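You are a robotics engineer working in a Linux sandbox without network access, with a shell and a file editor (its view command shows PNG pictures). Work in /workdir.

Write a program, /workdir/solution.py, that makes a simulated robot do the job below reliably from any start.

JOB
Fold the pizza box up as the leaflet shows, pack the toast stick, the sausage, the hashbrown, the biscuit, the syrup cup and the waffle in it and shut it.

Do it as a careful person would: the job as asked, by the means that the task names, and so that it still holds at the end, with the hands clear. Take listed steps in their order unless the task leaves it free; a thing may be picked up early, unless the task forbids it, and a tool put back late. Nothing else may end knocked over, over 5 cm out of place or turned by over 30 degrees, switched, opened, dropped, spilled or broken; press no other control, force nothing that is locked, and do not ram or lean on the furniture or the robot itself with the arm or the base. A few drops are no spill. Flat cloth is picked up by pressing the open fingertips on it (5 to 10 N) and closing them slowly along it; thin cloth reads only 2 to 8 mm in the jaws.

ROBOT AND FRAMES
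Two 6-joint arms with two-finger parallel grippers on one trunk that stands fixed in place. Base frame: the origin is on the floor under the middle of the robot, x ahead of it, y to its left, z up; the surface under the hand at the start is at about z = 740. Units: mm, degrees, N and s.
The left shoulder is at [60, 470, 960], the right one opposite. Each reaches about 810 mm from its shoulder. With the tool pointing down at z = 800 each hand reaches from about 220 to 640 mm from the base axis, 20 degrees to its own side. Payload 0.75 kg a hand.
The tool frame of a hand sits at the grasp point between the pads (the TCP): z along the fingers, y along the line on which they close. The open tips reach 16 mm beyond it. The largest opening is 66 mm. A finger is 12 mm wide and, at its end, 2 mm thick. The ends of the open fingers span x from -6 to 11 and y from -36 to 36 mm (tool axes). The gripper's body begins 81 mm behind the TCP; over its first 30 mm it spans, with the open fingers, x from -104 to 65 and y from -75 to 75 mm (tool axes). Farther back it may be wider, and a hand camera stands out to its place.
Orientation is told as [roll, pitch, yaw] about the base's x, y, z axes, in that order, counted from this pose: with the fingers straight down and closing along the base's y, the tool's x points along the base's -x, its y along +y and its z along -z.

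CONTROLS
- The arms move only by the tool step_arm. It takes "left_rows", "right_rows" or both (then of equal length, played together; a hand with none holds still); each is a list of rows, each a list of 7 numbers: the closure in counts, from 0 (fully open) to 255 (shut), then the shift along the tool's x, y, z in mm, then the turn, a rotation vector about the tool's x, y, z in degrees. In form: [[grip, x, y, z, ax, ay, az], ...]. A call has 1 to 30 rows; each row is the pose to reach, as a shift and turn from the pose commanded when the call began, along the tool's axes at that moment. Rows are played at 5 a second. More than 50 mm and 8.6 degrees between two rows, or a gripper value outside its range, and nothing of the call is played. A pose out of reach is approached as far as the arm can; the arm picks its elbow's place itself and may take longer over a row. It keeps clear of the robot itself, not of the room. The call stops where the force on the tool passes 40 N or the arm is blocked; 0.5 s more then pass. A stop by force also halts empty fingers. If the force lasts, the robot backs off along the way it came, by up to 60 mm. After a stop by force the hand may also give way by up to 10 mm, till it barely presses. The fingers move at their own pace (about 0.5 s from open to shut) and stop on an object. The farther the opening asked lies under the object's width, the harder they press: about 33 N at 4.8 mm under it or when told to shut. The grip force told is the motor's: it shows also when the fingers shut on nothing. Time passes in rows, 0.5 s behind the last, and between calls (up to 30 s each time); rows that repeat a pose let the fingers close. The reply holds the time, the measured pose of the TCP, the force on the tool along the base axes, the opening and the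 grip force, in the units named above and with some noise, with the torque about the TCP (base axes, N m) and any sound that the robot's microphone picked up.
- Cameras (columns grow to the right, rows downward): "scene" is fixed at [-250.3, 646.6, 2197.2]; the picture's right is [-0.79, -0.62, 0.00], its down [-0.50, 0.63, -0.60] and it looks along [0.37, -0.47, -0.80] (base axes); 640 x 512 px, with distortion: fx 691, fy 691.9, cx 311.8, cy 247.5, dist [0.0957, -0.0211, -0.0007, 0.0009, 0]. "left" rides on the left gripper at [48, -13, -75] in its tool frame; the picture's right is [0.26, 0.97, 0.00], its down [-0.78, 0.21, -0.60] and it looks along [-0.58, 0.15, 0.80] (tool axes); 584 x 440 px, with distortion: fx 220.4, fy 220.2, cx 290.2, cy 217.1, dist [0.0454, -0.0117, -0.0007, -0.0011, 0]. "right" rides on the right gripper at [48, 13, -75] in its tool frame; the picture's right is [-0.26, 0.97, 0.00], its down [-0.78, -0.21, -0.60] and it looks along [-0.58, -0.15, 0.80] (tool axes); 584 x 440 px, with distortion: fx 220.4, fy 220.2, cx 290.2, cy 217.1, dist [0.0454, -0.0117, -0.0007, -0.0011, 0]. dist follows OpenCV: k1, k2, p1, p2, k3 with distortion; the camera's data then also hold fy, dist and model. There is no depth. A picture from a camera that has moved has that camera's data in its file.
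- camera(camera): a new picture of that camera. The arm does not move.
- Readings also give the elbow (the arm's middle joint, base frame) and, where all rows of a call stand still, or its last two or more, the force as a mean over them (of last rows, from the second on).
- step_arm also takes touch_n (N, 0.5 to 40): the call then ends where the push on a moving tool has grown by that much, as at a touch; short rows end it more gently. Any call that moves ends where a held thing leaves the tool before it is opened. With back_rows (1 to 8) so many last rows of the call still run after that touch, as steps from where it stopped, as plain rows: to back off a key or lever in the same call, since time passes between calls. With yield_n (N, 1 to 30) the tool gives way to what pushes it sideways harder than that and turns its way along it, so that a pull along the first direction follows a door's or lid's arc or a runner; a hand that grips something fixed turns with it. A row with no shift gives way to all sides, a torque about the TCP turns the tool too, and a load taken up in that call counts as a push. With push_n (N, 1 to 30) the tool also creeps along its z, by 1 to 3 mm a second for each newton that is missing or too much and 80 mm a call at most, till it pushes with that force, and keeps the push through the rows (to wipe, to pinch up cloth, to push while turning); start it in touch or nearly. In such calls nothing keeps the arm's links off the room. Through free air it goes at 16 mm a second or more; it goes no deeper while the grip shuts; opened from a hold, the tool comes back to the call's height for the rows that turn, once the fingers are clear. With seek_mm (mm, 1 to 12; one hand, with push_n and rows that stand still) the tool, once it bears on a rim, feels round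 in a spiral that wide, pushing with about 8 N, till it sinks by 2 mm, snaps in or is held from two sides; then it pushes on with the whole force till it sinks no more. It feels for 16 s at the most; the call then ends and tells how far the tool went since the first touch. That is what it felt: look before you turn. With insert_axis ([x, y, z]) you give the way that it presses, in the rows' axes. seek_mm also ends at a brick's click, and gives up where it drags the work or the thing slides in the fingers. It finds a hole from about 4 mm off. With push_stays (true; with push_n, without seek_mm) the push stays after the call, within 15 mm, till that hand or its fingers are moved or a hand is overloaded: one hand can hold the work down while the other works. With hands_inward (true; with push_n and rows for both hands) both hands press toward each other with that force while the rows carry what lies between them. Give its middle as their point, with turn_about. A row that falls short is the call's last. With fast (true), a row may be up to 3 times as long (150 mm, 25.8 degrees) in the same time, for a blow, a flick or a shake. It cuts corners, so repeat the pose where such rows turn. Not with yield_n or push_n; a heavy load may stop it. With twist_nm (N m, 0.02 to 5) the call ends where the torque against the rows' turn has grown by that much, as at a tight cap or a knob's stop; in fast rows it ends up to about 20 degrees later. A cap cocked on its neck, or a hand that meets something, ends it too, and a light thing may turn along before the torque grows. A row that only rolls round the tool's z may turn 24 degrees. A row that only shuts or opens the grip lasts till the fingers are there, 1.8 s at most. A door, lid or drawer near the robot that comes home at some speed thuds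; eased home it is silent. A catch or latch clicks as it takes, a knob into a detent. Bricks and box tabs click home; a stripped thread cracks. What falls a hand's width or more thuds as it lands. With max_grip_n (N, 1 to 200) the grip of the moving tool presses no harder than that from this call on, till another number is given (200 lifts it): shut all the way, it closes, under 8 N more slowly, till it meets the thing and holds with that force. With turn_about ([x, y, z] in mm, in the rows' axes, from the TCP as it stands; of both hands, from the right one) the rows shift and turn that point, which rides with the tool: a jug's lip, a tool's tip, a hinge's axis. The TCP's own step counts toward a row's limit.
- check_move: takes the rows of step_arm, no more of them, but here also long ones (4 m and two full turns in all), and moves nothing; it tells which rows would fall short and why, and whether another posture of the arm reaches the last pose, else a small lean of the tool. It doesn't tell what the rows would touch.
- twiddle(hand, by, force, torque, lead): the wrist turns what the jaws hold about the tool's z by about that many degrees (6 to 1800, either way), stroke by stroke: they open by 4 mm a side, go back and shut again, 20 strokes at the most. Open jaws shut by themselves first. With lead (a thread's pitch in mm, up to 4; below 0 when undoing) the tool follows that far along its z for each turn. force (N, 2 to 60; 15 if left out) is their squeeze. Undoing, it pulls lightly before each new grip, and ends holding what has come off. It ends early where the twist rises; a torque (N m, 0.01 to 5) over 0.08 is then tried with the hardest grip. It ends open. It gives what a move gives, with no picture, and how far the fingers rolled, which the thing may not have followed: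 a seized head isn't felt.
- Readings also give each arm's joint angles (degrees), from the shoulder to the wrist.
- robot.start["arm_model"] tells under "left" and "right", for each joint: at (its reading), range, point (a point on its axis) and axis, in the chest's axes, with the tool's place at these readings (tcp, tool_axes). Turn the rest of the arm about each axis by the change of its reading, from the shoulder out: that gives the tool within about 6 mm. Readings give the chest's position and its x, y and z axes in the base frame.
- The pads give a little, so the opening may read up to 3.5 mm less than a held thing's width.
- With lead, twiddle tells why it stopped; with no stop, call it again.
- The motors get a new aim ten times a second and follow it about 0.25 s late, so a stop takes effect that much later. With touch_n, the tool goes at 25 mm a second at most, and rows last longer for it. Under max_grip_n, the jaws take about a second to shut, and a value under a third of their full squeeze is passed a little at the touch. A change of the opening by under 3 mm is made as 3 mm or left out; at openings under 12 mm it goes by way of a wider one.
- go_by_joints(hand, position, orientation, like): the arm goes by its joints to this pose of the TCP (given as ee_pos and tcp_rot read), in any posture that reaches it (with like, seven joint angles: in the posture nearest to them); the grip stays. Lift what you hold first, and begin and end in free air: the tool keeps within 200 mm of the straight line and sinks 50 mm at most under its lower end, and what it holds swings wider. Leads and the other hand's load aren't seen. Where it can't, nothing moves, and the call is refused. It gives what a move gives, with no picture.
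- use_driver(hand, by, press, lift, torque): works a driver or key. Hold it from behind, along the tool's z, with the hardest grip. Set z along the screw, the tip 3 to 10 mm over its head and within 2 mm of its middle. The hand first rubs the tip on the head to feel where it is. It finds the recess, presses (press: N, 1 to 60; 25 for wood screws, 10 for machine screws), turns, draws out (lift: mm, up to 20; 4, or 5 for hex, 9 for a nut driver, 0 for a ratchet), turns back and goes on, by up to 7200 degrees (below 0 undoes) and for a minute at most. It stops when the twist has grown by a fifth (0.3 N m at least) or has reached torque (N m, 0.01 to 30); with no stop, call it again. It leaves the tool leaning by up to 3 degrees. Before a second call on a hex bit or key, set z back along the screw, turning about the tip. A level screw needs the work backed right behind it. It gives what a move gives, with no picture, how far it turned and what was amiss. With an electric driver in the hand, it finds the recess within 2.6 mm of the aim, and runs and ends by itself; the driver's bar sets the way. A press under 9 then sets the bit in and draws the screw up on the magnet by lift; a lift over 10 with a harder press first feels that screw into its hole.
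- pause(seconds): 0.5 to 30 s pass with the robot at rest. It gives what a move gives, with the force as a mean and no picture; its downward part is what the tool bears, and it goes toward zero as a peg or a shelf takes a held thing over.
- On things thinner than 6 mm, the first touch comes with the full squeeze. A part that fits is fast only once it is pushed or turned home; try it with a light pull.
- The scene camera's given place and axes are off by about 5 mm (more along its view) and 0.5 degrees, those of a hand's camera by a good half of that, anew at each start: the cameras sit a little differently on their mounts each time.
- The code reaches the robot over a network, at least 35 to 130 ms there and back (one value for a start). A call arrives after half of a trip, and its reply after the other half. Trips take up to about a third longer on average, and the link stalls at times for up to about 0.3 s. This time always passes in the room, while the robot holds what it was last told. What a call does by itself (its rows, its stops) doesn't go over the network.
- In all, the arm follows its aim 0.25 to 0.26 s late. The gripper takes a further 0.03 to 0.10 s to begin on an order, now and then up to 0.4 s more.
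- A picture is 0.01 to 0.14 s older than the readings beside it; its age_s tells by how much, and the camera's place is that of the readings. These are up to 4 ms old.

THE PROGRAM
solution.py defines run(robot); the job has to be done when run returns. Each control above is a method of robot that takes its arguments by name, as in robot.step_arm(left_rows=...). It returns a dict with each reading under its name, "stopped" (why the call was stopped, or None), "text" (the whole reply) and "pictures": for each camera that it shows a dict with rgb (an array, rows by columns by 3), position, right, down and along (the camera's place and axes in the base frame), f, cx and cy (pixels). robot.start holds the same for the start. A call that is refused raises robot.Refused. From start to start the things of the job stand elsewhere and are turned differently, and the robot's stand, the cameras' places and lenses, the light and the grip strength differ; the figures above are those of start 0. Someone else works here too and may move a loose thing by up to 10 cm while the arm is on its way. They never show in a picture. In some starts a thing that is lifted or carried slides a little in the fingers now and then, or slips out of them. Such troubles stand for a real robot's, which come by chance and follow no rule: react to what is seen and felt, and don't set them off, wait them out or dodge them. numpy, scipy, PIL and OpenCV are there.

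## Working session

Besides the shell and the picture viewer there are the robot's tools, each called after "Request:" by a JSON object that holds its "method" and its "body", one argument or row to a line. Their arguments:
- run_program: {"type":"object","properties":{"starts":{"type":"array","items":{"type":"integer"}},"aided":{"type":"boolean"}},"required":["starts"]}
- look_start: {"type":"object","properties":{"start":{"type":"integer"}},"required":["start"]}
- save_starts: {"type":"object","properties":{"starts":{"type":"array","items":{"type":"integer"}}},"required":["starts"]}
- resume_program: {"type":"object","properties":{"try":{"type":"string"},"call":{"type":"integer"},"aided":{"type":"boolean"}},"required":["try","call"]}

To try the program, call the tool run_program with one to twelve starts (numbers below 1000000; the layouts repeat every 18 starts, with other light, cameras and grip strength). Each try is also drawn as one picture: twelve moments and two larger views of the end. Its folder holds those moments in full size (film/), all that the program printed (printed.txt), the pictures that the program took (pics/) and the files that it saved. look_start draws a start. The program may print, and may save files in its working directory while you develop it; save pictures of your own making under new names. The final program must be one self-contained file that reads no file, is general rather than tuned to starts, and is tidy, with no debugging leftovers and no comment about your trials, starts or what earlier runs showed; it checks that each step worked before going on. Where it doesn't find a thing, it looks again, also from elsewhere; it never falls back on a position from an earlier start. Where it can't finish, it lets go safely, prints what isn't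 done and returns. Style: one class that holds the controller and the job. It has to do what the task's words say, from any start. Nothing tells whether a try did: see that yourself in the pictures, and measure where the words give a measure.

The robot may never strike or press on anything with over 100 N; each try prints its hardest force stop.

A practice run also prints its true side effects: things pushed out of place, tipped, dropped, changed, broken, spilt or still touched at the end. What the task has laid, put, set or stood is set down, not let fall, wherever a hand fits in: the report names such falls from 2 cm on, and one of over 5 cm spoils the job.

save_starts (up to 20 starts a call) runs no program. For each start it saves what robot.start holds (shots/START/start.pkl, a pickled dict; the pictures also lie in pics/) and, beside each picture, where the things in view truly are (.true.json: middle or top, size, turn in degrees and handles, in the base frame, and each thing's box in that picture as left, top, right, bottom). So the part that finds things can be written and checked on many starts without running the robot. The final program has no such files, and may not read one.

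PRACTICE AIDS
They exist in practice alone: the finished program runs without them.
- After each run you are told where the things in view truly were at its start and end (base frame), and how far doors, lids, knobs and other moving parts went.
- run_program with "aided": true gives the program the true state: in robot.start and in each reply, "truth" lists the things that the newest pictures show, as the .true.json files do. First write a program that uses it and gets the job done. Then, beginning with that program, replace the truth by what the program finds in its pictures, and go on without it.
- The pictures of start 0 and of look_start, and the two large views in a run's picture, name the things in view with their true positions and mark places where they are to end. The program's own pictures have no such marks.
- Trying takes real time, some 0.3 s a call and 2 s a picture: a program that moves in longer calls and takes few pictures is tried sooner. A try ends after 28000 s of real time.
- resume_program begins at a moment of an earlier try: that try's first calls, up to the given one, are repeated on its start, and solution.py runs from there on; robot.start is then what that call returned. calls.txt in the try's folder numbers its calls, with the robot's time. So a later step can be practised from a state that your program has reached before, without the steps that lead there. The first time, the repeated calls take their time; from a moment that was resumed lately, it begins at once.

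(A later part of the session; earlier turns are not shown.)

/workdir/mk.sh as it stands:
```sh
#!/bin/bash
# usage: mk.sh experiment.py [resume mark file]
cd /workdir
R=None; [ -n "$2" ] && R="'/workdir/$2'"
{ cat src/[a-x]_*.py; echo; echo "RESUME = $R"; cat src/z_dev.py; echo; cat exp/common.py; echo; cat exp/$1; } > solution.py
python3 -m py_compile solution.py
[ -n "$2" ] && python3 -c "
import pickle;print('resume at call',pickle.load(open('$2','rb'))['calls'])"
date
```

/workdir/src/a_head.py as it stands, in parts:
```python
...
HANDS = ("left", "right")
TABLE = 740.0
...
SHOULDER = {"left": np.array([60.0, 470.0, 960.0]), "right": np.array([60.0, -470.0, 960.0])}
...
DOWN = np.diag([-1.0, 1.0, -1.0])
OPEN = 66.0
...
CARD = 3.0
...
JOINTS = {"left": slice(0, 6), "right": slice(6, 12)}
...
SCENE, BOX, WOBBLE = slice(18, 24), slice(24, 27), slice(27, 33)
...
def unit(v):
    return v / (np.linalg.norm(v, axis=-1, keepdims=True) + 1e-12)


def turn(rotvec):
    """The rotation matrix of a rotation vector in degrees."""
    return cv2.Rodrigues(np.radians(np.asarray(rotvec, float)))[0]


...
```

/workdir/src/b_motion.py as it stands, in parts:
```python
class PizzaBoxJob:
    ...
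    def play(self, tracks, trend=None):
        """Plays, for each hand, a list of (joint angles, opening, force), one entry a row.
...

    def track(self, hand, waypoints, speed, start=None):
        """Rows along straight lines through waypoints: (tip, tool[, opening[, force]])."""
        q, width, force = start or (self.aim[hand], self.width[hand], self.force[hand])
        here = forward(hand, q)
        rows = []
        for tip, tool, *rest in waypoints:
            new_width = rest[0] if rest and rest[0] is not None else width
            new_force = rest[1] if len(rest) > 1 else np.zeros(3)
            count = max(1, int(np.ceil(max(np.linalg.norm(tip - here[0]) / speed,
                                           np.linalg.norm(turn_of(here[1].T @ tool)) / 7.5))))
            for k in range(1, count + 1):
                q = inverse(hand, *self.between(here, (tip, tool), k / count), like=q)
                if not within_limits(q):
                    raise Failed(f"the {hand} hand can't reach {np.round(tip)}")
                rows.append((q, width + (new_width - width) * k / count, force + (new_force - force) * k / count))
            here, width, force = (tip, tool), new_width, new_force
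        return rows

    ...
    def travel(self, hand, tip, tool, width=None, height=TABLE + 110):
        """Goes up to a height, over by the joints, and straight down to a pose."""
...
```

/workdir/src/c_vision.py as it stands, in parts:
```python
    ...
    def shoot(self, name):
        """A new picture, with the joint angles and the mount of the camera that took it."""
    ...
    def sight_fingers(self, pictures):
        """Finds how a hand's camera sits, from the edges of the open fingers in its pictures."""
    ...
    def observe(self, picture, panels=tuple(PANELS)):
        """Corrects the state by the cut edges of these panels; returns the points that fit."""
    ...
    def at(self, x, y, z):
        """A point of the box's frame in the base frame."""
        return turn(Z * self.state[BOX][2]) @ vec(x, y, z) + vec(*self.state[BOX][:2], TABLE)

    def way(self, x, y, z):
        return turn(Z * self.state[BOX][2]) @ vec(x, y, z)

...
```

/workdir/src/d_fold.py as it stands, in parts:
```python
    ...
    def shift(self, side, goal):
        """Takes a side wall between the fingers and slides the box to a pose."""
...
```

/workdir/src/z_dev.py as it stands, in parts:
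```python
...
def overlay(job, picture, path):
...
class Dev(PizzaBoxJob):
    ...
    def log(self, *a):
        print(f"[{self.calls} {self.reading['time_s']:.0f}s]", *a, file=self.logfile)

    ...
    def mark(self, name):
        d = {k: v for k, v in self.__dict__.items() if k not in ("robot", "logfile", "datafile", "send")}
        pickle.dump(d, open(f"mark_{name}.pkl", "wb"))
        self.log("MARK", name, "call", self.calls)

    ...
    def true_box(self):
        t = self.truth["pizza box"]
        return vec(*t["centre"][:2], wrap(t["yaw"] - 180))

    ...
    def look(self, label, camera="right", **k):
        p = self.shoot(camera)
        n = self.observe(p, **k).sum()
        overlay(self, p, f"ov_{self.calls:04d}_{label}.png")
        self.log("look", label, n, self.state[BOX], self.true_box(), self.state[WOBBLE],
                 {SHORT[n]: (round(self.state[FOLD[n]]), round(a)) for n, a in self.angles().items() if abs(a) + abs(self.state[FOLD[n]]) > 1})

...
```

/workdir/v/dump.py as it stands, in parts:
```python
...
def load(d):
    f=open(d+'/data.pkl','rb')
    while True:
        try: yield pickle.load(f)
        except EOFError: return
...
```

```bash
cd /workdir && cat src/d_fold.py src/z_dev.py exp/common.py exp/e9.py exp/e10.py
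```

```text
    # ------------------------------------------------------------------ folding

    def opening(self, hand="right"):
        return self.reading[hand + "_width"]

    def fingertips(self, hand, sense):
        """Where the pinning fingertip and the working one are."""
        tip, tool = self.pose(hand)
        half = tool[:, 1] * sense * self.opening(hand) / 2
        return tip - half, tip + half

    @staticmethod
    def spanning(pinning, working, down, sense):
        """The pose and opening with the fingertips at two points and the fingers about along `down`."""
        across = unit(working - pinning)
        along = unit(down - across * (down @ across))
        return ((pinning + working) / 2, np.array([np.cross(across * sense, along), across * sense, along]).T,
                np.linalg.norm(working - pinning))

    def crease(self, name, along):
        """A crease that lies on the table, with the hand's easiest way of standing astride it."""
        parent, (x, y), axis, _ = PANELS[name]
        rotation, shift = panel_poses(self.state)[parent]
        y -= 3.4 * (name == "inner")
        origin = (rotation @ (vec(x, y, 0) + np.abs(axis) * along) + shift) * [1, 1, 0] + Z * TABLE
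        options = [Crease(origin, unit(np.cross(Z, rotation @ axis)), sense, tilt)
                   for sense in (1, -1) for tilt in (0, 10, -10, 18, -18)]
        return min(options, key=lambda crease: abs(crease.tilt) / 3 + self.strain(
            "right", [self.astride(crease, 5, CARD, lean, 50) for lean in (-5, 10, 20, 28, 36, 45)]))

    @staticmethod
    def astride(crease, inset, height, lean, width):
        """The pose with one fingertip that far inside a crease and that high, the other outside it."""
        lean = turn(np.cross(crease.out, Z) * lean)
        across, along = lean @ crease.out, lean @ turn(crease.out * crease.tilt) @ -Z
        side = np.cross(across * crease.sense, along)
        lift = TIP_THICKNESS * max(across[2], 0) + TIP_WIDTH / 2 * abs(side[2])
        return (crease.origin - crease.out * inset + Z * (height + lift) + across * width / 2,
                np.array([side, across * crease.sense, along]).T, width)

    def inset(self, crease):
        """How far inside the crease the pinning fingertip is."""
        return (crease.origin - self.fingertips("right", crease.sense)[0]) @ crease.out

    def touched(self, hand, height):
        """Corrects the hand's joints by a touch at which the tip was reckoned that much too high."""
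        q = self.joints(hand)
        slope = np.zeros(STATE_SIZE)
        slope[JOINTS[hand]] = [(forward(hand, q + d)[0] - forward(hand, q)[0])[2] / 0.01 for d in np.eye(6) * 0.01]
        self.forget(JOINTS[hand], [0, 0.1, 0.1, 0, 0, 0])
        gain = self.covariance @ slope / (slope @ self.covariance @ slope + 0.3 ** 2)
        self.state -= gain * height
        self.covariance -= np.outer(gain, slope @ self.covariance)

    def pin(self, crease, inset):
        """Feels for the table with one fingertip and pins the card with the other; returns the lean at
        which the first just clears the table."""
        low = OPEN * np.sin(np.radians(5))
        self.press("right", self.astride(crease, inset, low, -5, OPEN), 12)
        table = self.fingertips("right", crease.sense)[1][2]
        self.bear("right", [self.astride(crease, inset, CARD, lean, OPEN) for lean in (-2.6, 0)], -Z * 16)
        card = self.fingertips("right", crease.sense)[0][2]
        self.tell(f"table {table - TABLE:.2f} card {card - table:.2f}")
        return np.degrees((table + 0.5 - card) / (OPEN - 4))

    def pinned(self, crease, inset, steps, push=PIN, pull=0.0, tighter=0.0, speed=7.0):
        """With one fingertip pressed on the card, goes through these leans and openings. A pull inward
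        takes the squeeze off that fingertip, so that it doesn't slide."""
        self.bear("right", [(*self.astride(crease, inset, CARD, lean, width)[:2], width - tighter)
                            for lean, width in steps], -Z * push - crease.out * pull, speed)

    def follow(self, crease, inset):
        """The crease where it lies now that the card has gone along with the pinning fingertip."""
        shift = crease.out * (inset - self.inset(crease))
        self.state[BOX][:2] += shift[:2]
        self.force["right"] -= crease.out * ((self.force["right"] - self.load["right"]) @ crease.out)
        return crease._replace(origin=crease.origin + shift)

    def roll(self, crease, inset, level, length, top):
        """The outer fingertip, which holds the panel's edge, lifts it as the hand rolls over the pinning one."""
        held = self.opening()
        angle = np.arccos(min((held - inset) / length, 1))

        def span(lean):
            ahead = angle + np.arcsin(inset / length * np.sin(np.radians(lean)))
            return held + length * (np.cos(ahead) - np.cos(angle)) - inset * (1 - np.cos(np.radians(lean)))

        leans = np.r_[level + 0.6, level + 1.6, level + 3.5] if top < STEEPEST else []
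        self.pinned(crease, inset, [(lean, span(lean)) for lean in np.r_[leans, np.linspace(5, top, 2 + int(top / 8))]],
                    pull=5, tighter=10, speed=60)
        self.peek(f"rolled {top} {span(top):.1f} inset {self.inset(crease):.1f}")
        wide = min(held + 6, OPEN)
        self.pinned(crease, inset, [(top - 5, (self.opening() + wide) / 2), (top - 12, wide), (level, wide)], 14, speed=60)

    def raise_panel(self, name, along, length):
        """Rolls a panel up by its edge till the jaws can shut on it, and leans it over."""
        angle = max(self.state[FOLD[name]], 0)
        span = length * np.cos(np.radians(angle))
        inset = min(OPEN - span - 4, 10)
        crease = self.crease(name, along)
        self.move("right", self.astride(crease, inset, 12, -5, OPEN), speed=15)
        self.settle("right")
        level = self.pin(crease, inset)
        inset = self.inset(crease)
        span += inset
        for count in range(6):
            self.squeeze = 9.0
            self.pinned(crease, inset, [(level, span)] * 2, pull=5, tighter=12, speed=60)
            self.tell(f"pinch {span:.1f} inset {self.inset(crease):.1f}")
            flat = count == 0 and angle < 6
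            if flat and self.opening() < span - 8:
                raise Failed("the panel's edge isn't between the fingers")
            if self.opening() < 0.84 * length + 2:
                break
            span = self.opening() - (1 if flat else 5)
            self.roll(crease, inset, level, length, 25 if flat else STEEPEST)
            crease = self.follow(crease, inset)
        else:
            raise Failed("the panel doesn't rise")
        self.squeeze = 16.0
        self.pinned(crease, inset, [(level, self.opening()), (level, inset + 5)], pull=5, tighter=4, speed=4)
        self.tell(f"closed inset {self.inset(crease):.1f}")
        self.squeeze = 200.0
        self.pinned(crease, inset, [(level, CARD)] * 2, 7, tighter=3, speed=60)
        self.tell(f"shut inset {self.inset(crease):.1f}")
        if not 0.8 < self.opening() < 8:
            raise Failed("the jaws don't shut on the panel")
        crease = self.follow(crease, CARD / 2)
        self.pinned(crease, CARD / 2, [(STEEPEST + 1, CARD)], 9, tighter=3)
        self.peek("leant")
        self.pinned(crease, CARD / 2, [(25, 9), (0, 25), (-1, 40)], 10)
        crease = self.follow(crease, CARD / 2)
        self.move("right", self.astride(crease, 3, 9, -1, 40), speed=6)
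        self.state[FOLD[name]] = lasting(86 + STEEPEST)
        self.peek("raised")
        return crease

    @staticmethod
    def reaching(inset, radius, angle):
        """The lean and opening that put the outer fingertip on a panel at that radius and angle."""
        a = np.radians(angle)
        out = inset + TIP_THICKNESS + radius * np.cos(a) + CARD / 2 * np.sin(a)
        up = radius * np.sin(a) - CARD / 2 * (1 + np.cos(a))
        return np.degrees(np.arctan2(up, out)), np.hypot(out, up) - TIP_THICKNESS

    def flatten(self, name, crease, length, most):
        """Bends a raised panel over that far, so that it springs back to about upright."""
        inset = min(48.0, OPEN - length * np.cos(np.radians(self.state[FOLD[name]])))
        self.move("right", self.astride(crease, inset, 9, -1, OPEN), speed=10)
        self.press("right", self.astride(crease, inset, CARD, 0, OPEN), 18)
        self.tell(f"pin 2 {inset:.1f} {self.inset(crease):.1f}")
        self.squeeze = 20.0
        way = [self.reaching(inset, 0.6 * length, a) for a in np.linspace(80, most, 6)]
        self.pinned(crease, inset, way + way[-1:], 24, tighter=2, speed=5)
        self.peek("swept")
        self.pinned(crease, inset, way[-2:0:-1] + [(0, OPEN)], 18)
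        crease = self.follow(crease, inset)
        self.move("right", self.astride(crease, inset, 10, 0, OPEN), self.astride(crease, 30, 16, 0, OPEN),
                  self.astride(crease, 30, 85, 0, OPEN), speed=15)
        self.state[FOLD[name]] = lasting(most)

    def stand_up(self, name, along, length, most):
        """Raises a flat panel and bends it over that far, so that it springs back to about upright."""
        crease = self.crease(name, along)
        self.log("crease", name, crease.sense, crease.tilt)
        self.travel("right", *self.astride(crease, 8, 40, -5, OPEN))
        self.look("hover")
        crease = self.raise_panel(name, along, length)
        if most > 140:
            self.flatten(name, crease, length, most)
        else:
            self.move("right", self.astride(crease, 8, 90, 0, 50), speed=25)
        self.forget(FOLD[name], 4)
        self.forget(BOX, [6, 6, 2])
        self.look("stood")

    def shift(self, side, goal):
        """Takes a side wall between the fingers and slides the box to a pose."""
        s = 1 if side == "far" else -1
        start, goal = self.state[BOX].copy(), vec(*goal)

        def pose(place, height, sense, width):
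            axes = turn(Z * place[2])
            return vec(*place[:2], TABLE + height) + axes @ vec(s * 99, -30, 0), axes @ turn(Z * 90 * sense) @ DOWN, width

        sense = min((1, -1), key=lambda sense: self.strain("right", [pose(p, 28, sense, 0) for p in (start, goal)]))
        self.travel("right", *pose(start, 28, sense, 44))
        self.squeeze = 200.0
        self.grip("right", 0, rows=2)
        if not 0.8 < self.opening() < 5:
            raise Failed("the side wall isn't between the fingers")
        before = self.pose("right")
        self.tell("wall held")
        count = 1 + int(abs(goal[2] - start[2]) / 4)
        self.move("right", *[pose(start + (goal - start) * k / count, 29, sense, 0) for k in range(1, count + 1)], speed=16)
        after = self.pose("right")
        yaw = turn_of(after[1] @ before[1].T)[2]
        self.state[BOX] = [*(after[0] + turn(Z * yaw) @ (self.at(0, 0, 0) - before[0]))[:2], start[2] + yaw]
        self.forget(BOX, [4, 4, 1.5])
        self.tell("shifted")
        self.grip("right", 44, rows=2)
        self.move("right", pose(goal, 110, sense, 44), speed=30)

    def fold_ear(self, side, end):
        """One fingertip pins the floor near the corner while the hand turns and shuts the ear against it."""
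        name = f"{side} {end} ear"
        s, e = (1 if side == "far" else -1), (1 if end == "front" else -1)

        def pose(heading, width, sense, height=0.0, slant=0.0):
            across = self.way(-s * np.sin(np.radians(heading)), e * np.cos(np.radians(heading)), 0.05)
            pinning = self.at(s * 76, e * 66, CARD + height)
            return self.spanning(pinning, pinning + unit(across) * width, self.way(-s * slant, 0, -1), sense)

        sweep = ((-27, 60), (-8, 53), (14, 35), (33, 18), (52, CARD + 2))
        sense = min((1, -1), key=lambda sense: self.strain(
            "right", [pose(heading, width, sense) for heading, width in ((-58, OPEN),) + sweep]))
        self.travel("right", *pose(-58, OPEN, sense, 62))
        self.settle("right")
        self.move("right", pose(-58, OPEN, sense, 8), speed=14)
        self.tell("beside ear")
        self.press("right", pose(-58, OPEN, sense), 15)
        self.tell("pinned")
        self.squeeze = 20.0
        self.bear("right", [pose(heading, width, sense) for heading, width in sweep[:3]], -Z * 15)
        self.peek("ear half")
        self.bear("right", [pose(heading, width, sense) for heading, width in sweep[3:]], -Z * 15)
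        self.peek("ear over")
        self.bear("right", [pose(45, 30, sense), pose(40, OPEN, sense)], -Z * 12, speed=9)
        self.peek("ear free")
        self.move("right", pose(40, OPEN, sense, 10), pose(40, OPEN, sense, 100), speed=25)
        self.state[FOLD[name]] = 70
        self.forget(FOLD[name], 6)
        self.forget(BOX, [6, 6, 2])

import pickle, traceback, time
PEEK = True
np.set_printoptions(suppress=True, precision=1, linewidth=220)
NAMES = {"pizza box front wall": "front", "pizza box wall top": "top", "pizza box inner wall": "inner",
         "pizza box back wall": "back", "pizza box lid": "lid", "pizza box lid flap": "flap"}
for a_, b_ in (("left", "far"), ("right", "near")):
    NAMES.update({f"pizza box {a_} side": b_, f"pizza box {a_} front ear": b_ + " front ear",
                  f"pizza box {a_} back ear": b_ + " back ear", f"pizza box {a_} lid wing": b_ + " wing"})
SHORT = {n: "".join(w[0] for w in n.split()).upper() if " " in n else n for n in CREASES}


def overlay(job, picture, path):
    im = picture["rgb"].copy()
    k = 2
    im = cv2.resize(im, None, fx=k, fy=k, interpolation=cv2.INTER_CUBIC)
    eye, axes = job.camera_pose(picture)
    pts = job.edge_points(job.state, EDGE_PLACE + Z * 1.5)
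    ah = (pts - eye) @ axes
    ok = (np.hypot(ah[:, 0], ah[:, 1]) < 1.9 * ah[:, 2]) & ~job.hidden(eye, pts)
    for u in job.project(picture, pts)[ok]:
        if np.abs(u).max() < 2000:
            cv2.circle(im, tuple(np.round((u + .5) * k - .5).astype(int)), 1, (255, 0, 0), -1)
    cv2.imwrite(path, im[..., ::-1])


class Dev(PizzaBoxJob):
    def __init__(self, robot, resume=None):
        super().__init__(robot)
        self.calls, self.truth, self.shots = 0, {}, 0
        if resume:
            self.__dict__.update(pickle.load(open(resume, "rb")))
            self.reading = robot.start if "left_ee_pos" in robot.start else self.reading
        self.robot = robot
        self.take_truth(robot.start)
        self.logfile = open("log.txt", "w", buffering=1)

    def take_truth(self, reply):
        for t in reply.get("truth", []):
            self.truth[t["name"]] = dict(t, call=self.calls)

    def log(self, *a):
        print(f"[{self.calls} {self.reading['time_s']:.0f}s]", *a, file=self.logfile)

    def call(self, control, **arguments):
        reply = super().call(control, **arguments)
        self.calls += 1
        self.take_truth(reply)
        if control == "step_arm":
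            self.datafile = getattr(self, "datafile", None) or open("data.pkl", "wb")
            pickle.dump(({k: v for k, v in reply.items() if k.startswith(("left", "right", "time"))}, arguments, dict(self.command),
                         dict(self.aim), dict(self.force), dict(self.trend), self.state[:12].copy()), self.datafile); self.datafile.flush()
        extra = [l for l in reply["text"].split("\n") if not l.startswith(("left", "right", "chest", "time", "taken"))]
        if extra:
            self.log("NOTE", extra)
        return reply

    def shoot(self, name):
        picture = super().shoot(name)
        self.shots += 1
        pickle.dump((picture, self.state.copy(), self.covariance.copy(), self.camera_shift, dict(self.truth), self.calls),
                    open(f"shot{self.calls:04d}.pkl", "wb"))
        return picture

    def mark(self, name):
        d = {k: v for k, v in self.__dict__.items() if k not in ("robot", "logfile", "datafile", "send")}
        pickle.dump(d, open(f"mark_{name}.pkl", "wb"))
        self.log("MARK", name, "call", self.calls)

    def angles(self):
        return {NAMES[n]: t["now"] for n, t in self.truth.items() if n in NAMES and t["call"] == self.calls}

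    def true_box(self):
        t = self.truth["pizza box"]
        return vec(*t["centre"][:2], wrap(t["yaw"] - 180))

    def tell(self, label, hand="right"):
        p, r = self.pose(hand)
        t = self.truth.get("pizza box")
        self.log(label, "tip", self.local(p), "err", self.local(p) - self.local(forward(hand, self.aim[hand])[0]),
                 "w", self.reading[hand + "_width"], "gf", self.reading[hand + "_gripper_force"],
                 "F", vec(*self.reading[hand + "_contact_force"]) @ turn(Z * self.state[BOX][2]),
                 "box", t and (*map(int, t["centre"]), int(wrap(t["yaw"] - 180)), t["tilt"]),
                 " ".join(f"{SHORT[n]}={a:.0f}" for n, a in self.angles().items() if abs(a) > 0.7))

    def peek(self, label, camera="right"):
        if PEEK and not self.angles():
            self.snap(camera, label.replace(" ", "_"))
        self.tell(label)

    def sync(self, camera="scene"):
        """dev: take box pose and folds from the truth"""
        if camera: self.shoot(camera)
        a = self.angles()
        for n, v in a.items():
            self.state[FOLD[n]] = v
        s = self.state.copy(); s[BOX] = self.true_box()
        self.state[BOX] = s[BOX] + vec(0, -3, -0.6)
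        self.log("sync", self.state[BOX], {SHORT[n]: round(v) for n, v in a.items() if abs(v) > 1})

    def look(self, label, camera="right", **k):
        p = self.shoot(camera)
        n = self.observe(p, **k).sum()
        overlay(self, p, f"ov_{self.calls:04d}_{label}.png")
        self.log("look", label, n, self.state[BOX], self.true_box(), self.state[WOBBLE],
                 {SHORT[n]: (round(self.state[FOLD[n]]), round(a)) for n, a in self.angles().items() if abs(a) + abs(self.state[FOLD[n]]) > 1})

    def snap(self, camera, name=None):
        picture = self.shoot(camera)
        keep = self.state.copy()
        for n, a in self.angles().items():
            self.state[FOLD[n]] = a
        overlay(self, picture, f"ov_{self.calls:04d}_{name or camera}.png")
        self.state = keep
        return picture


def run(robot):
    job = Dev(robot, RESUME)
    try:
        experiment(job)
    except Exception:
        job.log(traceback.format_exc())
        print(traceback.format_exc()[-120:])
    job.mark("end")


def slow(j, every=1):
    """dev: log every few rows"""
    def send(batch, send=j.send):
        n = send(batch[:every])
        h = next(iter(batch[0]))
        p, r = j.pose(h); w = j.reading[h + "_width"]; t = j.truth["pizza box"]
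        j.log("   row", j.local(p - r[:, 1] * w / 2), j.local(p + r[:, 1] * w / 2), "w", w, "cmd %.1f" % batch[n - 1][h][2], "gf", j.reading[h + "_gripper_force"],
              "F", vec(*j.reading[h + "_contact_force"]) @ turn(Z * j.state[BOX][2]), t["centre"], t["tilt"],
              " ".join(f"{SHORT[n]}={a:.0f}" for n, a in j.angles().items() if abs(a) > 0.7))
        return n
    j.send = send
EDGE=[210,178,230,190,282,194,178,190,166,186,166,274,278,298,274,170,170,278]
BOXES=[(385,-298),(410,-128),(432,-237),(350,-251),(517,-284),(422,-227),(407,-210),(388,-264),(347,-325),(427,-320),(387,-380),(486,-276),(543,-251),(503,-320),(505,-281),(427,-373),(391,-163),(490,-241)]
def startup(j):
    for h in HANDS:
        j.anchor(h)
    j.play({"left": j.track("left", [(vec(290, 470, 1000), from_rpy([0, 0, 0]))], 45),
            "right": j.track("right", [(vec(270, -640, 1000), from_rpy([0, 0, 0]))], 45)})
    p = j.shoot("scene")
    j.log("blank", j.find_blank(p), j.observe(p).sum(), j.state[BOX], j.true_box())
    j.layout = int(np.argmin(np.linalg.norm(np.array(BOXES) - j.state[BOX][:2], axis=1)))
    pics = []
    for (x, y, z), along, yaw in (((-20, -300, 130), (0, 0, -1), 10), ((-20, -200, 130), (0, -.3, -1), 80), ((-50, -60, 130), (.3, 0, -1), 0),
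                                  ((0, -60, 130), (0, .3, -1), -70), ((-90, -120, 70), (0, 0, -1), 90)):
        j.travel("right", j.at(x, y, z), j.tool(along, turn(Z * yaw) @ Y), height=0)
        pics.append(j.shoot("right"))
    j.sight_fingers(pics)
    for p in pics:
        j.log("obs", j.observe(p).sum(), j.state[JOINTS["right"]], j.state[BOX], j.true_box(), j.state[WOBBLE])
    j.log(j.camera_shift)
    j.mark("cal")

def sides(j):
    first, second = ("far", "near") if j.state[BOX][0] < 420 else ("near", "far")
    j.stand_up(first, -20, 53.2, 135)
    j.mark("first")
    j.shift(first, (max(EDGE[j.layout] + 172, 390), min(j.state[BOX][1], -310), 0))
    j.look("shifted")
    j.mark("shifted")
    j.stand_up(second, -20, 53.2, 135)
    j.mark("sides")
def experiment(j):
    startup(j)
    sides(j)
    j.fold_ear("near", "front")
    j.look("ear")
def experiment(j):
    j.stand_up("inner", 0, 53.5, 135)
    j.sync()
    j.mark("inner")
```

```bash
cd /workdir && ls runs/030_start8 | head -80; cat runs/030_start8/log.txt | cut -c1-220 | tail -40; ls v; cat v/film.py; cat v/lay2.py
```

```text
calls.txt
data.pkl
film
film.png
log.txt
mark_end.pkl
mark_inner.pkl
ov_0112_hover.png
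ov_0138_stood.png
pics
printed.txt
shot0112.pkl
shot0138.pkl
shot0139.pkl
solution.py
[110 200s] crease inner 1 0
[112 204s] look hover 47 [ 395.8 -323.4    0.2] [ 397. -322.    0.] [ 0.1 -0.6  0.2 -0.1 -0.   0.1] {'NFE': (70, 69), 'FFE': (73, 74), 'near': (67, 67), 'far': (73, 70)}
[115 208s] table 0.54 card 2.50 tip [  0.  180.4   2.9] err [ 0.  -2.1 -0.1] w 65.9 gf 0.1 F [ 1.6  0.8 16.7] box (397, -322, 741, 0, 0) NFE=69 FFE=74 near=67 far=70
[116 210s] pinch 64.0 inset 10.6 tip [  0.1 179.2   1.9] err [ 0.1 -0.3 -0. ] w 63.6 gf 8.9 F [ 2.1  2.6 15.7] box (397, -322, 742, 0, 0) NFE=69 FFE=74 near=67 far=70
[117 212s] rolled 25 61.9 inset 11.3 tip [ -0.9 174.6  16.2] err [-0.9 -0.9 -0.9] w 61.4 gf 6.1 F [ 1.6  2.9 19.9] box (397, -323, 741, 1, 0) top=17 inner=15 NFE=69 FFE=74 near=67 far=70
[119 216s] pinch 62.6 inset 10.4 tip [  0.  179.    1.9] err [ 0.   0.3 -0.1] w 62.9 gf 9.4 F [ 2.7  4.8 17. ] box (397, -323, 741, 1, 0) top=2 inner=-1 NFE=69 FFE=74 near=67 far=70
[120 218s] rolled 46.0 57.6 inset 5.7 tip [ -1.1 170.9  23.6] err [-1.1  3.5 -1.7] w 53.6 gf 10.1 F [ 3.   4.2 15.5] box (398, -325, 741, 1, 0) top=36 inner=14 NFE=69 FFE=74 near=67 far=70
[122 222s] pinch 57.9 inset 10.6 tip [  0.4 174.8   1.8] err [ 0.4 -1.6 -0.3] w 54.8 gf 7.1 F [-0.6  1.5 19.1] box (398, -325, 742, 1, 0) top=13 inner=-1 NFE=69 FFE=74 near=67 far=70
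[123 224s] rolled 46.0 46.9 inset 11.3 tip [  0.7 164.9  22.6] err [0.7 1.2 1.1] w 52.2 gf 8.1 F [-4.8 -1.8 22.9] box (399, -326, 741, 1, 0) top=38 inner=24 NFE=69 FFE=74 near=67 far=70
[125 228s] pinch 49.8 inset 11.0 tip [  1.2 172.5   2. ] err [ 1.2  0.2 -0.2] w 51.1 gf 9.0 F [ 0.7  1.9 16.1] box (398, -326, 742, 1, 0) top=14 inner=7 NFE=69 FFE=74 near=67 far=70
[126 231s] rolled 46.0 42.5 inset 12.0 tip [  1.5 162.9  21.6] err [1.5 0.6 1.6] w 48.5 gf 8.9 F [-2.2  0.2 20.2] box (398, -327, 741, 2, 0) top=37 inner=35 NFE=69 FFE=74 near=67 far=70
[128 235s] pinch 46.1 inset 11.3 tip [  1.7 170.2   2.1] err [ 1.7 -0.3 -0.1] w 47.0 gf 5.8 F [ 2.4  3.2 14.7] box (398, -328, 742, 2, 0) top=15 inner=14 NFE=69 FFE=74 near=67 far=70
[129 237s] rolled 46.0 37.9 inset 11.8 tip [  1.9 160.1  18.2] err [ 1.9 -0.5 -0.1] w 39.6 gf 4.9 F [-3.4 -3.7 20.4] box (398, -328, 742, 2, 0) top=33 inner=55 NFE=69 FFE=74 near=67 far=70
[131 241s] pinch 42.0 inset 11.6 tip [  1.8 164.5   2.1] err [ 1.8 -3.9 -0.2] w 36.3 gf 4.0 F [-0.6 -0.5 20.1] box (397, -329, 742, 2, 0) top=16 inner=31 NFE=69 FFE=74 near=67 far=70
[132 243s] closed inset 12.1 tip [  1.6 151.    2.6] err [ 1.6 -4.2 -0.1] w 10.4 gf 1.9 F [-0.3 -0.2 18. ] box (397, -328, 741, 2, 0) top=31 inner=48 NFE=69 FFE=74 near=67 far=70
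[133 244s] shut inset 11.0 tip [  1.7 149.6   3.5] err [1.7 0.6 0.5] w 5.2 gf 32.8 F [1.7 1.1 9.9] box (397, -328, 741, 2, 0) top=38 inner=51 NFE=69 FFE=74 near=67 far=70
[134 247s] leant tip [  2.1 155.7   6. ] err [ 2.1 -1.8  0.2] w 3.3 gf 33.4 F [-2.3 -3.  11.1] box (397, -327, 741, 2, 0) top=100 inner=42 NFE=80 FFE=80 near=67 far=70
[136 251s] raised tip [ -0.7 174.3   5.7] err [-0.7 -0.7 -3. ] w 39.6 gf 0.0 F [-0.2  0.1 -0.9] box (395, -330, 742, 2, 0) top=50 inner=26 NFE=70 FFE=74 near=67 far=70
[138 253s] look stood 28 [ 403.9 -342.7    1. ] [ 395. -330.    2.] [-0.  0.  0. -0. -0. -0.] {'top': (0, 50), 'inner': (67, 26), 'NFE': (70, 70), 'FFE': (73, 74), 'near': (67, 67), 'far': (73, 70)}
[139 253s] sync [ 395.  -333.     1.4] {'top': 50, 'inner': 26, 'NFE': 70, 'FFE': 74, 'near': 67, 'far': 70}
[139 253s] MARK inner call 139
[139 253s] MARK end call 139
a.png
dump.py
film.py
geo.py
lay.py
lay2.py
mosaic.png
res.pkl
scenes0.png
scenes1.png
scenes2.png
t1.py
t2.py
t3.py
t4.py
t5.py
t6.py
t7.py
t8.py
tops.py
import sys,glob,cv2,numpy as np
# usage: film.py run-prefix  -> v/a.png from overlays or film frames; args: files substrings
d=sorted(glob.glob('/workdir/runs/'+(sys.argv[1] if sys.argv[1]!='.' else '')+'*'))[-1]
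fs=[]
for k in sys.argv[2:]:
    fs+=sorted(glob.glob(f'{d}/*{k}*.png')+glob.glob(f'{d}/film/*{k}*.png')+glob.glob(f'{d}/pics/*{k}*.png'))
print(fs)
ims=[cv2.resize(cv2.imread(f),(720,545)) for f in fs]
while len(ims)%2 and len(ims)>1: ims.append(ims[0]*0)
cv2.imwrite('/workdir/v/a.png',np.vstack([np.hstack(ims[k:k+2]) for k in range(0,len(ims),2)]))
import json,numpy as np,cv2
L=np.array([60,470.]);R=np.array([60,-470.])
edge=[210,178,230,190,282,194,178,190,166,186,166,274,278,298,274,170,170,278]
def rot(a): a=np.radians(a); return np.array([[np.cos(a),-np.sin(a)],[np.sin(a),np.cos(a)]])
for i in range(18):
    T={}
    for c in ('left','right','scene'):
        for t in json.load(open(f'shots/{i}/pics/000_{c}.true.json'))['things']: T[t['name']]=t
    bd=T.get('serving board') or {5:dict(centre=[405,110],yaw=-86),9:dict(centre=[345,170],yaw=-5)}[i]
    Rb=rot(bd['yaw']); cb=np.array(bd['centre'][:2],float)
    def dist(p):
        q=np.abs((p-cb)@Rb)-[95,150]; return np.hypot(*np.maximum(q,0).T)
    s=f"{i:2d}"
    for front,hw,gap in ((214,95,35),(161,98,35),(103,100,35),(103,100,10)):
        best=None
        for yaw in range(-40,41,5):
            Ry=rot(yaw)
            fr=np.c_[np.linspace(-hw,hw,9),np.full(9,front)]@Ry.T
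            body=np.array([[-100,100],[-100,-100],[-136,-323],[-87,-391]])@Ry.T if front>110 or gap>10 else np.array([[-100,100],[-100,-100]])@Ry.T
            for x in range(250,520,10):
                if (x+body[:,0]).min()<max(190,edge[i]-30) or x<edge[i]+85: continue
                for y in range(-450,200,5):
                    if dist(fr+[x,y]).min()<gap: break
                    d=np.hypot(*(Ry@[0,101.5]+[x,y]-L))
                    if best is None or d<best[0]: best=(d,x,y,yaw,np.hypot(*(Ry@[0,-101.5]+[x,y]-R)))
        s+=" | dL %.0f at %d,%d,%d dRback %.0f"%best
    print(s)
```

View /workdir/start0/pics/000_scene.png

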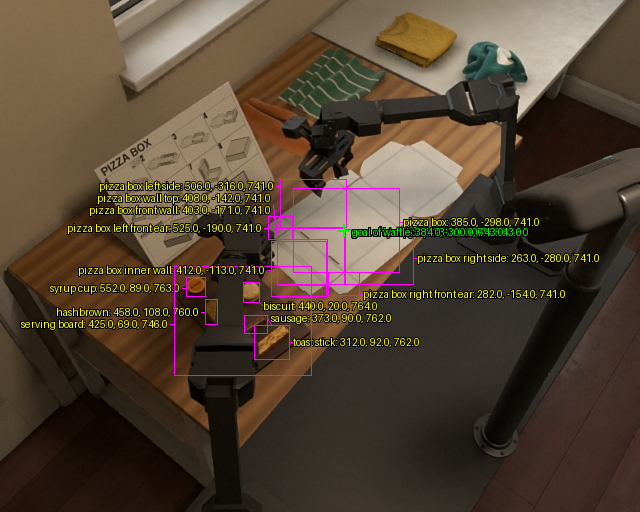

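```bash
cd /workdir && python3 v/lay2.py; python3 - <<'E'
import json
for c in ('scene',):
    for t in json.load(open(f'/workdir/shots/8/pics/000_{c}.true.json'))['things']:
        print({k:v for k,v in t.items() if k not in('box',)})
E
```

```text
 0 | dL 684 at 300,-275,5 dRback 266 | dL 637 at 300,-225,5 dRback 287 | dL 586 at 300,-170,5 dRback 319 | dL 558 at 300,-130,-5 dRback 332
 1 | dL 516 at 490,195,-30 dRback 691 | dL 483 at 300,-55,5 dRback 401 | dL 431 at 300,5,5 dRback 449 | dL 409 at 290,30,0 dRback 460
 2 | dL 633 at 350,-200,40 dRback 404 | dL 609 at 340,-180,35 dRback 396 | dL 563 at 320,-135,5 dRback 356 | dL 537 at 320,-90,-10 dRback 370
 3 | dL 625 at 340,-195,40 dRback 398 | dL 609 at 310,-190,5 dRback 315 | dL 554 at 300,-135,5 dRback 342 | dL 522 at 290,-100,0 dRback 354
 4 | dL 338 at 400,195,40 dRback 713 | dL 630 at 370,-185,5 dRback 368 | dL 583 at 370,-130,5 dRback 398 | dL 557 at 370,-80,-10 dRback 412
 5 | dL 656 at 300,-245,5 dRback 278 | dL 609 at 300,-195,5 dRback 304 | dL 554 at 300,-135,5 dRback 342 | dL 531 at 290,-110,0 dRback 346
 6 | dL 543 at 510,195,-35 dRback 701 | dL 609 at 310,-190,5 dRback 315 | dL 554 at 300,-135,5 dRback 342 | dL 526 at 290,-105,0 dRback 350
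 7 | dL 633 at 300,-220,5 dRback 290 | dL 582 at 300,-165,5 dRback 322 | dL 529 at 310,-105,10 dRback 377 | dL 505 at 300,-80,5 dRback 381
 8 | dL 552 at 510,195,-40 dRback 702 | dL 689 at 510,-65,-40 dRback 505 | dL 661 at 300,-250,5 dRback 276 | dL 626 at 300,-205,-5 dRback 283
 9 | dL 497 at 470,195,-30 dRback 680 | dL 525 at 490,195,-35 dRback 690 | dL 552 at 510,195,-40 dRback 702 | dL 522 at 290,-100,0 dRback 354
10 | dL 635 at 340,-205,40 dRback 393 | dL 596 at 300,-180,5 dRback 312 | dL 545 at 300,-125,5 dRback 348 | dL 513 at 290,-90,0 dRback 361
11 | dL 330 at 390,195,40 dRback 708 | dL 652 at 360,-215,5 dRback 345 | dL 604 at 360,-160,5 dRback 373 | dL 582 at 360,-130,0 dRback 383
12 | dL 581 at 390,-125,40 dRback 477 | dL 572 at 390,-115,40 dRback 483 | dL 563 at 390,-105,40 dRback 489 | dL 533 at 390,-70,40 dRback 510
13 | dL 485 at 410,0,40 dRback 571 | dL 551 at 410,-80,40 dRback 520 | dL 626 at 410,-165,40 dRback 473 | dL 551 at 410,-80,40 dRback 520
14 | dL 631 at 390,-180,40 dRback 449 | dL 621 at 390,-170,40 dRback 453 | dL 605 at 360,-165,10 dRback 378 | dL 579 at 360,-135,10 dRback 395
15 | dL 720 at 340,-295,40 dRback 359 | dL 698 at 300,-290,5 dRback 261 | dL 647 at 300,-235,5 dRback 283 | dL 613 at 290,-200,0 dRback 285
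16 | dL 478 at 340,-35,40 dRback 497 | dL 519 at 340,-80,40 dRback 466 | dL 527 at 300,-105,5 dRback 363 | dL 495 at 290,-70,0 dRback 377
17 | dL 469 at 390,5,40 dRback 560 | dL 545 at 370,-85,5 dRback 427 | dL 495 at 370,-30,10 dRback 472 | dL 476 at 370,-5,10 dRback 491
{'name': 'pizza box', 'centre': [347.0, -325.0, 741.0], 'size': [193.0, 203.0, 3.0], 'yaw': -166.0, 'tilt': 0, 'foot_top_z': [740.0, 743.0]}
{'name': 'toast stick', 'centre': [320.0, -27.0, 762.0], 'size': [99.0, 27.0, 20.0], 'yaw': -24.0, 'tilt': 0, 'foot_top_z': [752.0, 772.0]}
{'name': 'pizza box inside', 'top': [347.0, -327.0, 743.0], 'size': [166.0, 166.0], 'yaw': -166.0}
{'name': 'sausage', 'centre': [338.0, 32.0, 762.0], 'size': [85.0, 20.0, 20.0], 'yaw': -29.0, 'tilt': 0, 'foot_top_z': [752.0, 772.0]}
{'name': 'hashbrown', 'centre': [342.0, 119.0, 760.0], 'size': [80.0, 48.0, 17.0], 'yaw': 62.0, 'tilt': 0, 'foot_top_z': [752.0, 769.0]}
{'name': 'biscuit', 'centre': [423.0, 79.0, 764.0], 'size': [51.0, 51.0, 24.0], 'yaw': -26.0, 'tilt': 0, 'foot_top_z': [752.0, 776.0]}
{'name': 'syrup cup', 'centre': [384.0, 204.0, 763.0], 'size': [46.0, 46.0, 22.0], 'yaw': -26.0, 'tilt': 0, 'foot_top_z': [752.0, 774.0]}
{'name': 'waffle', 'centre': [461.0, 157.0, 760.0], 'size': [55.0, 55.0, 17.0], 'yaw': -23.0, 'tilt': 0, 'foot_top_z': [752.0, 769.0]}
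{'name': 'serving board', 'centre': [371.0, 76.0, 746.0], 'size': [190.0, 300.0, 12.0], 'yaw': -26.0, 'tilt': 0, 'foot_top_z': [740.0, 752.0]}
{'name': 'pizza box wall top', 'centre': [309.0, -172.0, 741.0], 'moves': 'turns', 'axis': [0.97, 0.24, 0.0], 'pivot': [310.0, -175.0, 741.0], 'now': -0.0, 'shut_open': [90.0, 0.0]}
{'name': 'pizza box front wall', 'centre': [316.0, -201.0, 741.0], 'moves': 'turns', 'axis': [0.97, 0.24, 0.0], 'pivot': [322.0, -227.0, 741.0], 'now': -0.0, 'shut_open': [90.0, 0.0]}
{'name': 'pizza box inner wall', 'centre': [302.0, -143.0, 741.0], 'handles': [[297.0, -126.0, 741.0]], 'moves': 'turns', 'axis': [0.97, 0.24, 0.0], 'pivot': [308.0, -169.0, 741.0], 'now': 0.0, 'shut_open': [90.0, 0.0]}
{'name': 'pizza box right front ear', 'centre': [197.0, -231.0, 741.0], 'handles': [[195.0, -208.0, 741.0]], 'moves': 'turns', 'axis': [0.97, 0.24, 0.0], 'pivot': [203.0, -260.0, 741.0], 'now': -0.0, 'shut_open': [90.0, 0.0]}
{'name': 'pizza box left front ear', 'centre': [436.0, -172.0, 741.0], 'handles': [[420.0, -152.0, 741.0]], 'moves': 'turns', 'axis': [0.97, 0.24, 0.0], 'pivot': [443.0, -200.0, 741.0], 'now': -0.0, 'shut_open': [90.0, 0.0]}
{'name': 'pizza box right side', 'centre': [227.0, -355.0, 741.0], 'moves': 'turns', 'axis': [-0.24, 0.97, 0.0], 'pivot': [253.0, -348.0, 741.0], 'now': 0.0, 'shut_open': [90.0, 0.0]}
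{'name': 'pizza box left side', 'centre': [466.0, -296.0, 741.0], 'moves': 'turns', 'axis': [0.24, -0.97, 0.0], 'pivot': [441.0, -302.0, 741.0], 'now': 0.0, 'shut_open': [90.0, 0.0]}
```

View /workdir/runs/030_start8/film.png

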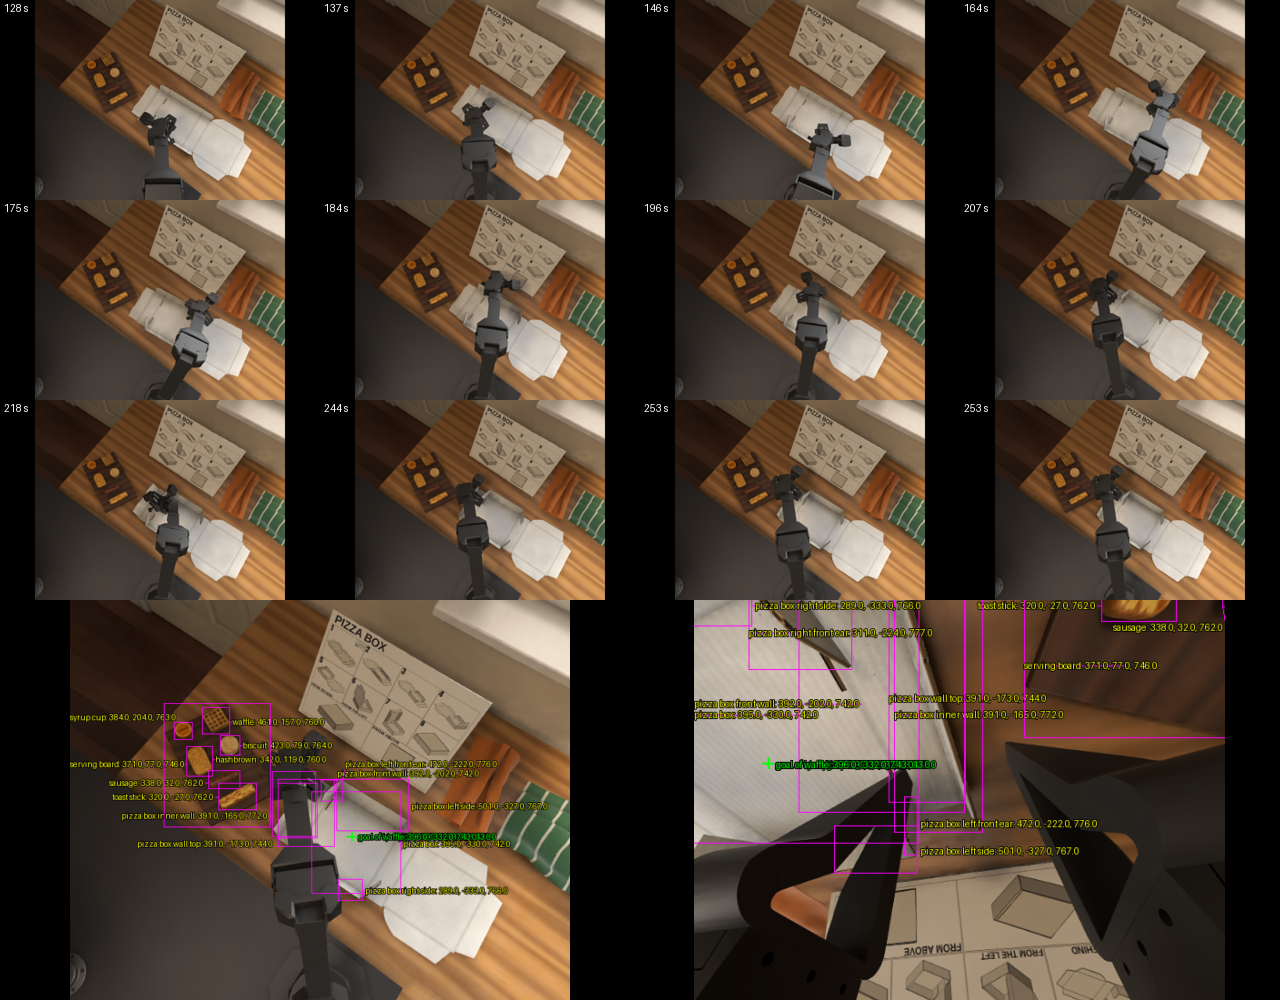

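```bash
cd /workdir && cat > src/e_walls.py <<'E'

    def together(self, *steps, speed=7.0):
        """Moves both hands in step; a step gives, for each hand, a waypoint."""
        tracks = {hand: [(self.aim[hand], self.width[hand], self.force[hand])] for hand in HANDS}
        for step in steps:
            parts = {hand: self.track(hand, [step[hand]], speed, tracks[hand][-1]) for hand in HANDS}
            count = max(map(len, parts.values()))
            for hand in HANDS:
                start = tracks[hand][-1]
                tracks[hand] += self.track(hand, [step[hand]], speed, start, count)
        self.play({hand: track[1:] for hand, track in tracks.items()})

    def outside(self, y, z, lean, width, sense, slant=0.0, x=0.0):
        """The left hand's pose with its outer fingertip there, leaning out over the front wall and along it."""
        axes = turn(self.way(-lean, 0, 0)) @ turn(self.way(0, -slant, 0))
        across, along = axes @ self.way(0, 1, 0), axes @ -Z
        return (self.at(x, y, z) - across * width / 2,
                np.array([np.cross(across * sense, along), across * sense, along]).T, width)

    def holding_floor(self, ahead=0.0, height=0.0):
        """The right hand's pose with both fingertips on the back of the floor."""
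        return self.at(0, ahead - 68, CARD + 1.5 + height), self.tool((0, 0.4, -1), (-1, 0, 0)), 56.0
E
python3 - <<'E'
import re
s=open('/workdir/src/b_motion.py').read()
s=s.replace("def track(self, hand, waypoints, speed, start=None):","def track(self, hand, waypoints, speed, start=None, least=1):")
s=s.replace("count = max(1, int(np.ceil(max(np.linalg.norm(tip - here[0]) / speed,\n                                           np.linalg","count = max(least, int(np.ceil(max(np.linalg.norm(tip - here[0]) / speed,\n                                               np.linalg")
open('/workdir/src/b_motion.py','w').write(s)
E
cat >> exp/common.py <<'E'

def survey_left(j):
    d = unit((j.at(0, 100, 0) - SHOULDER["left"]) * [1, 1, 0])
    far = np.linalg.norm((j.at(0, 100, 0) - SHOULDER["left"])[:2])
    pics = []
    for back, side, lean, yaw, h in ((150, 0, 10, 0, 170), (110, 40, 30, 60, 150), (110, -60, 30, -60, 150), (50, 0, 38, -95, 130), (50, 0, 38, 95, 130)):
        r = min(far - back, 560 + 3.3 * lean)
        tip = (SHOULDER["left"] + d * r + np.cross(Z, d) * side) * [1, 1, 0] + Z * (TABLE + h)
        tool = turn(np.cross(d, Z) * lean) @ turn(Z * (np.degrees(np.arctan2(d[1], d[0])) + yaw)) @ DOWN
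        j.travel("left", tip, tool, height=0)
        pics.append(j.shoot("left"))
    j.sight_fingers(pics)
    for p in pics:
        j.log("obs", j.observe(p).sum(), j.state[JOINTS["left"]], j.state[BOX], j.true_box(), j.state[WOBBLE])
    overlay(j, pics[1], "ov_cal1.png"); overlay(j, pics[4], "ov_cal4.png")
    j.log(j.camera_shift)
E
cat > exp/e10.py <<'E'
def experiment(j):
    j.shift("near", (305, -272, -3))
    j.look("shifted")
    j.travel("right", j.at(0, -120, 170), j.holding_floor()[1], OPEN)
    j.look("above")
    j.look("scene", "scene")
    survey_left(j)
    j.mark("left")
E
./mk.sh e10.py runs/030_start8/mark_inner.pkl
```

```text
resume at call 139
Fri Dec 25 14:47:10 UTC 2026
```

Request:
{"method": "resume_program", "body": {
  "try": "030_start8",
  "call": 139,
  "aided": true
}}

```text
start 8: the program ran to its end; ended at 296 s after 21 calls; force stops 0; side effects: none; picture: runs/031_start8/film.png
truly, at the start (base frame, mm): pizza box middle [347.0, -325.0, 741.0], turned -166.0 degrees; toast stick middle [320.0, -27.0, 762.0], turned -24.0 degrees; pizza box inside top [347.0, -327.0, 743.0], turned -166.0 degrees; sausage middle [338.0, 32.0, 762.0], turned -29.0 degrees; hashbrown middle [342.0, 119.0, 760.0], turned 62.0 degrees; biscuit middle [423.0, 79.0, 764.0], turned -26.0 degrees; syrup cup middle [384.0, 204.0, 763.0], turned -26.0 degrees; waffle middle [461.0, 157.0, 760.0], turned -23.0 degrees; serving board middle [371.0, 76.0, 746.0], turned -26.0 degrees; pizza box wall top middle [309.0, -172.0, 741.0], turned to -0.0 degrees (shut 90.0, open 0.0); pizza box front wall middle [316.0, -201.0, 741.0], turned to -0.0 degrees (shut 90.0, open 0.0); pizza box inner wall middle [302.0, -143.0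, 741.0], turned to 0.0 degrees (shut 90.0, open 0.0); pizza box right front ear middle [197.0, -231.0, 741.0], turned to -0.0 degrees (shut 90.0, open 0.0); pizza box left front ear middle [436.0, -172.0, 741.0], turned to -0.0 degrees (shut 90.0, open 0.0); pizza box right side middle [227.0, -355.0, 741.0], turned to 0.0 degrees (shut 90.0, open 0.0); pizza box left side middle [466.0, -296.0, 741.0], turned to 0.0 degrees (shut 90.0, open 0.0)
truly, at the end (base frame, mm): pizza box middle [315.0, -267.0, 742.0], turned 177.0 degrees; toast stick middle [320.0, -27.0, 762.0], turned -24.0 degrees; pizza box inside top [315.0, -268.0, 743.0], turned 177.0 degrees; sausage middle [338.0, 32.0, 762.0], turned -29.0 degrees; hashbrown middle [342.0, 119.0, 760.0], turned 62.0 degrees; biscuit middle [423.0, 79.0, 764.0], turned -26.0 degrees; syrup cup middle [384.0, 204.0, 763.0], turned -26.0 degrees; waffle middle [461.0, 157.0, 760.0], turned -23.0 degrees; pizza box inner wall middle [323.0, -102.0, 772.0], turned to 26.5 degrees (shut 90.0, open 0.0); pizza box right front ear middle [239.0, -155.0, 776.0], turned to 69.6 degrees (shut 90.0, open 0.0); pizza box wall top middle [322.0, -110.0, 744.0], turned to 50.0 degrees (shut 90.0, open 0.0); pizza box front wall middle [321.0, -139.0, 742.0], turned to 0.1 degrees (shut 90.0, open 0.0); pizza box left front ear middle [399.0, -164.0, 776.0], turned to 74.2 degrees (shut 90.0, open 0.0); pizza box left back ear middle [391.0, -381.0, 776.0], turned to 64.0 degrees (shut 90.0, open 0.0); pizza box right back ear middle [229.0, -372.0, 776.0], turned to 68.9 degrees (shut 90.0, open 0.0); pizza box back wall middle [309.0, -395.0, 742.0], turned to -0.0 degrees (shut 90.0, open 0.0)
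truly, parts that move: pizza box wall top turns from 90 (shut) to 0 (open) degrees: -0 at the start, -0.1 to 99.5 on the way, 50 at the end; pizza box front wall turns from 90 (shut) to 0 (open) degrees: -0 at the start, -1.8 to 0.1 on the way, 0.1 at the end; pizza box inner wall turns from 90 (shut) to 0 (open) degrees: 0 at the start, -1.3 to 55.1 on the way, 26.5 at the end; pizza box right front ear turns from 90 (shut) to 0 (open) degrees: -0 at the start, -0 to 79.6 on the way, 69.6 at the end; pizza box left front ear turns from 90 (shut) to 0 (open) degrees: -0 at the start, -0 to 79.6 on the way, 74.2 at the end; pizza box right side turns from 90 (shut) to 0 (open) degrees: 0 at the start, 0 to 88.6 on the way, 68.2 at the end; pizza box left side turns from 90 (shut) to 0 (open) degrees: 0 at the start, 0 to 69.6 on the way, 69.6 at the end; pizza box left back ear turns from 90 (shut) to 0 (open) degrees: 64.2 at the start, 64 to 64.2 on the way, 64 at the end
```

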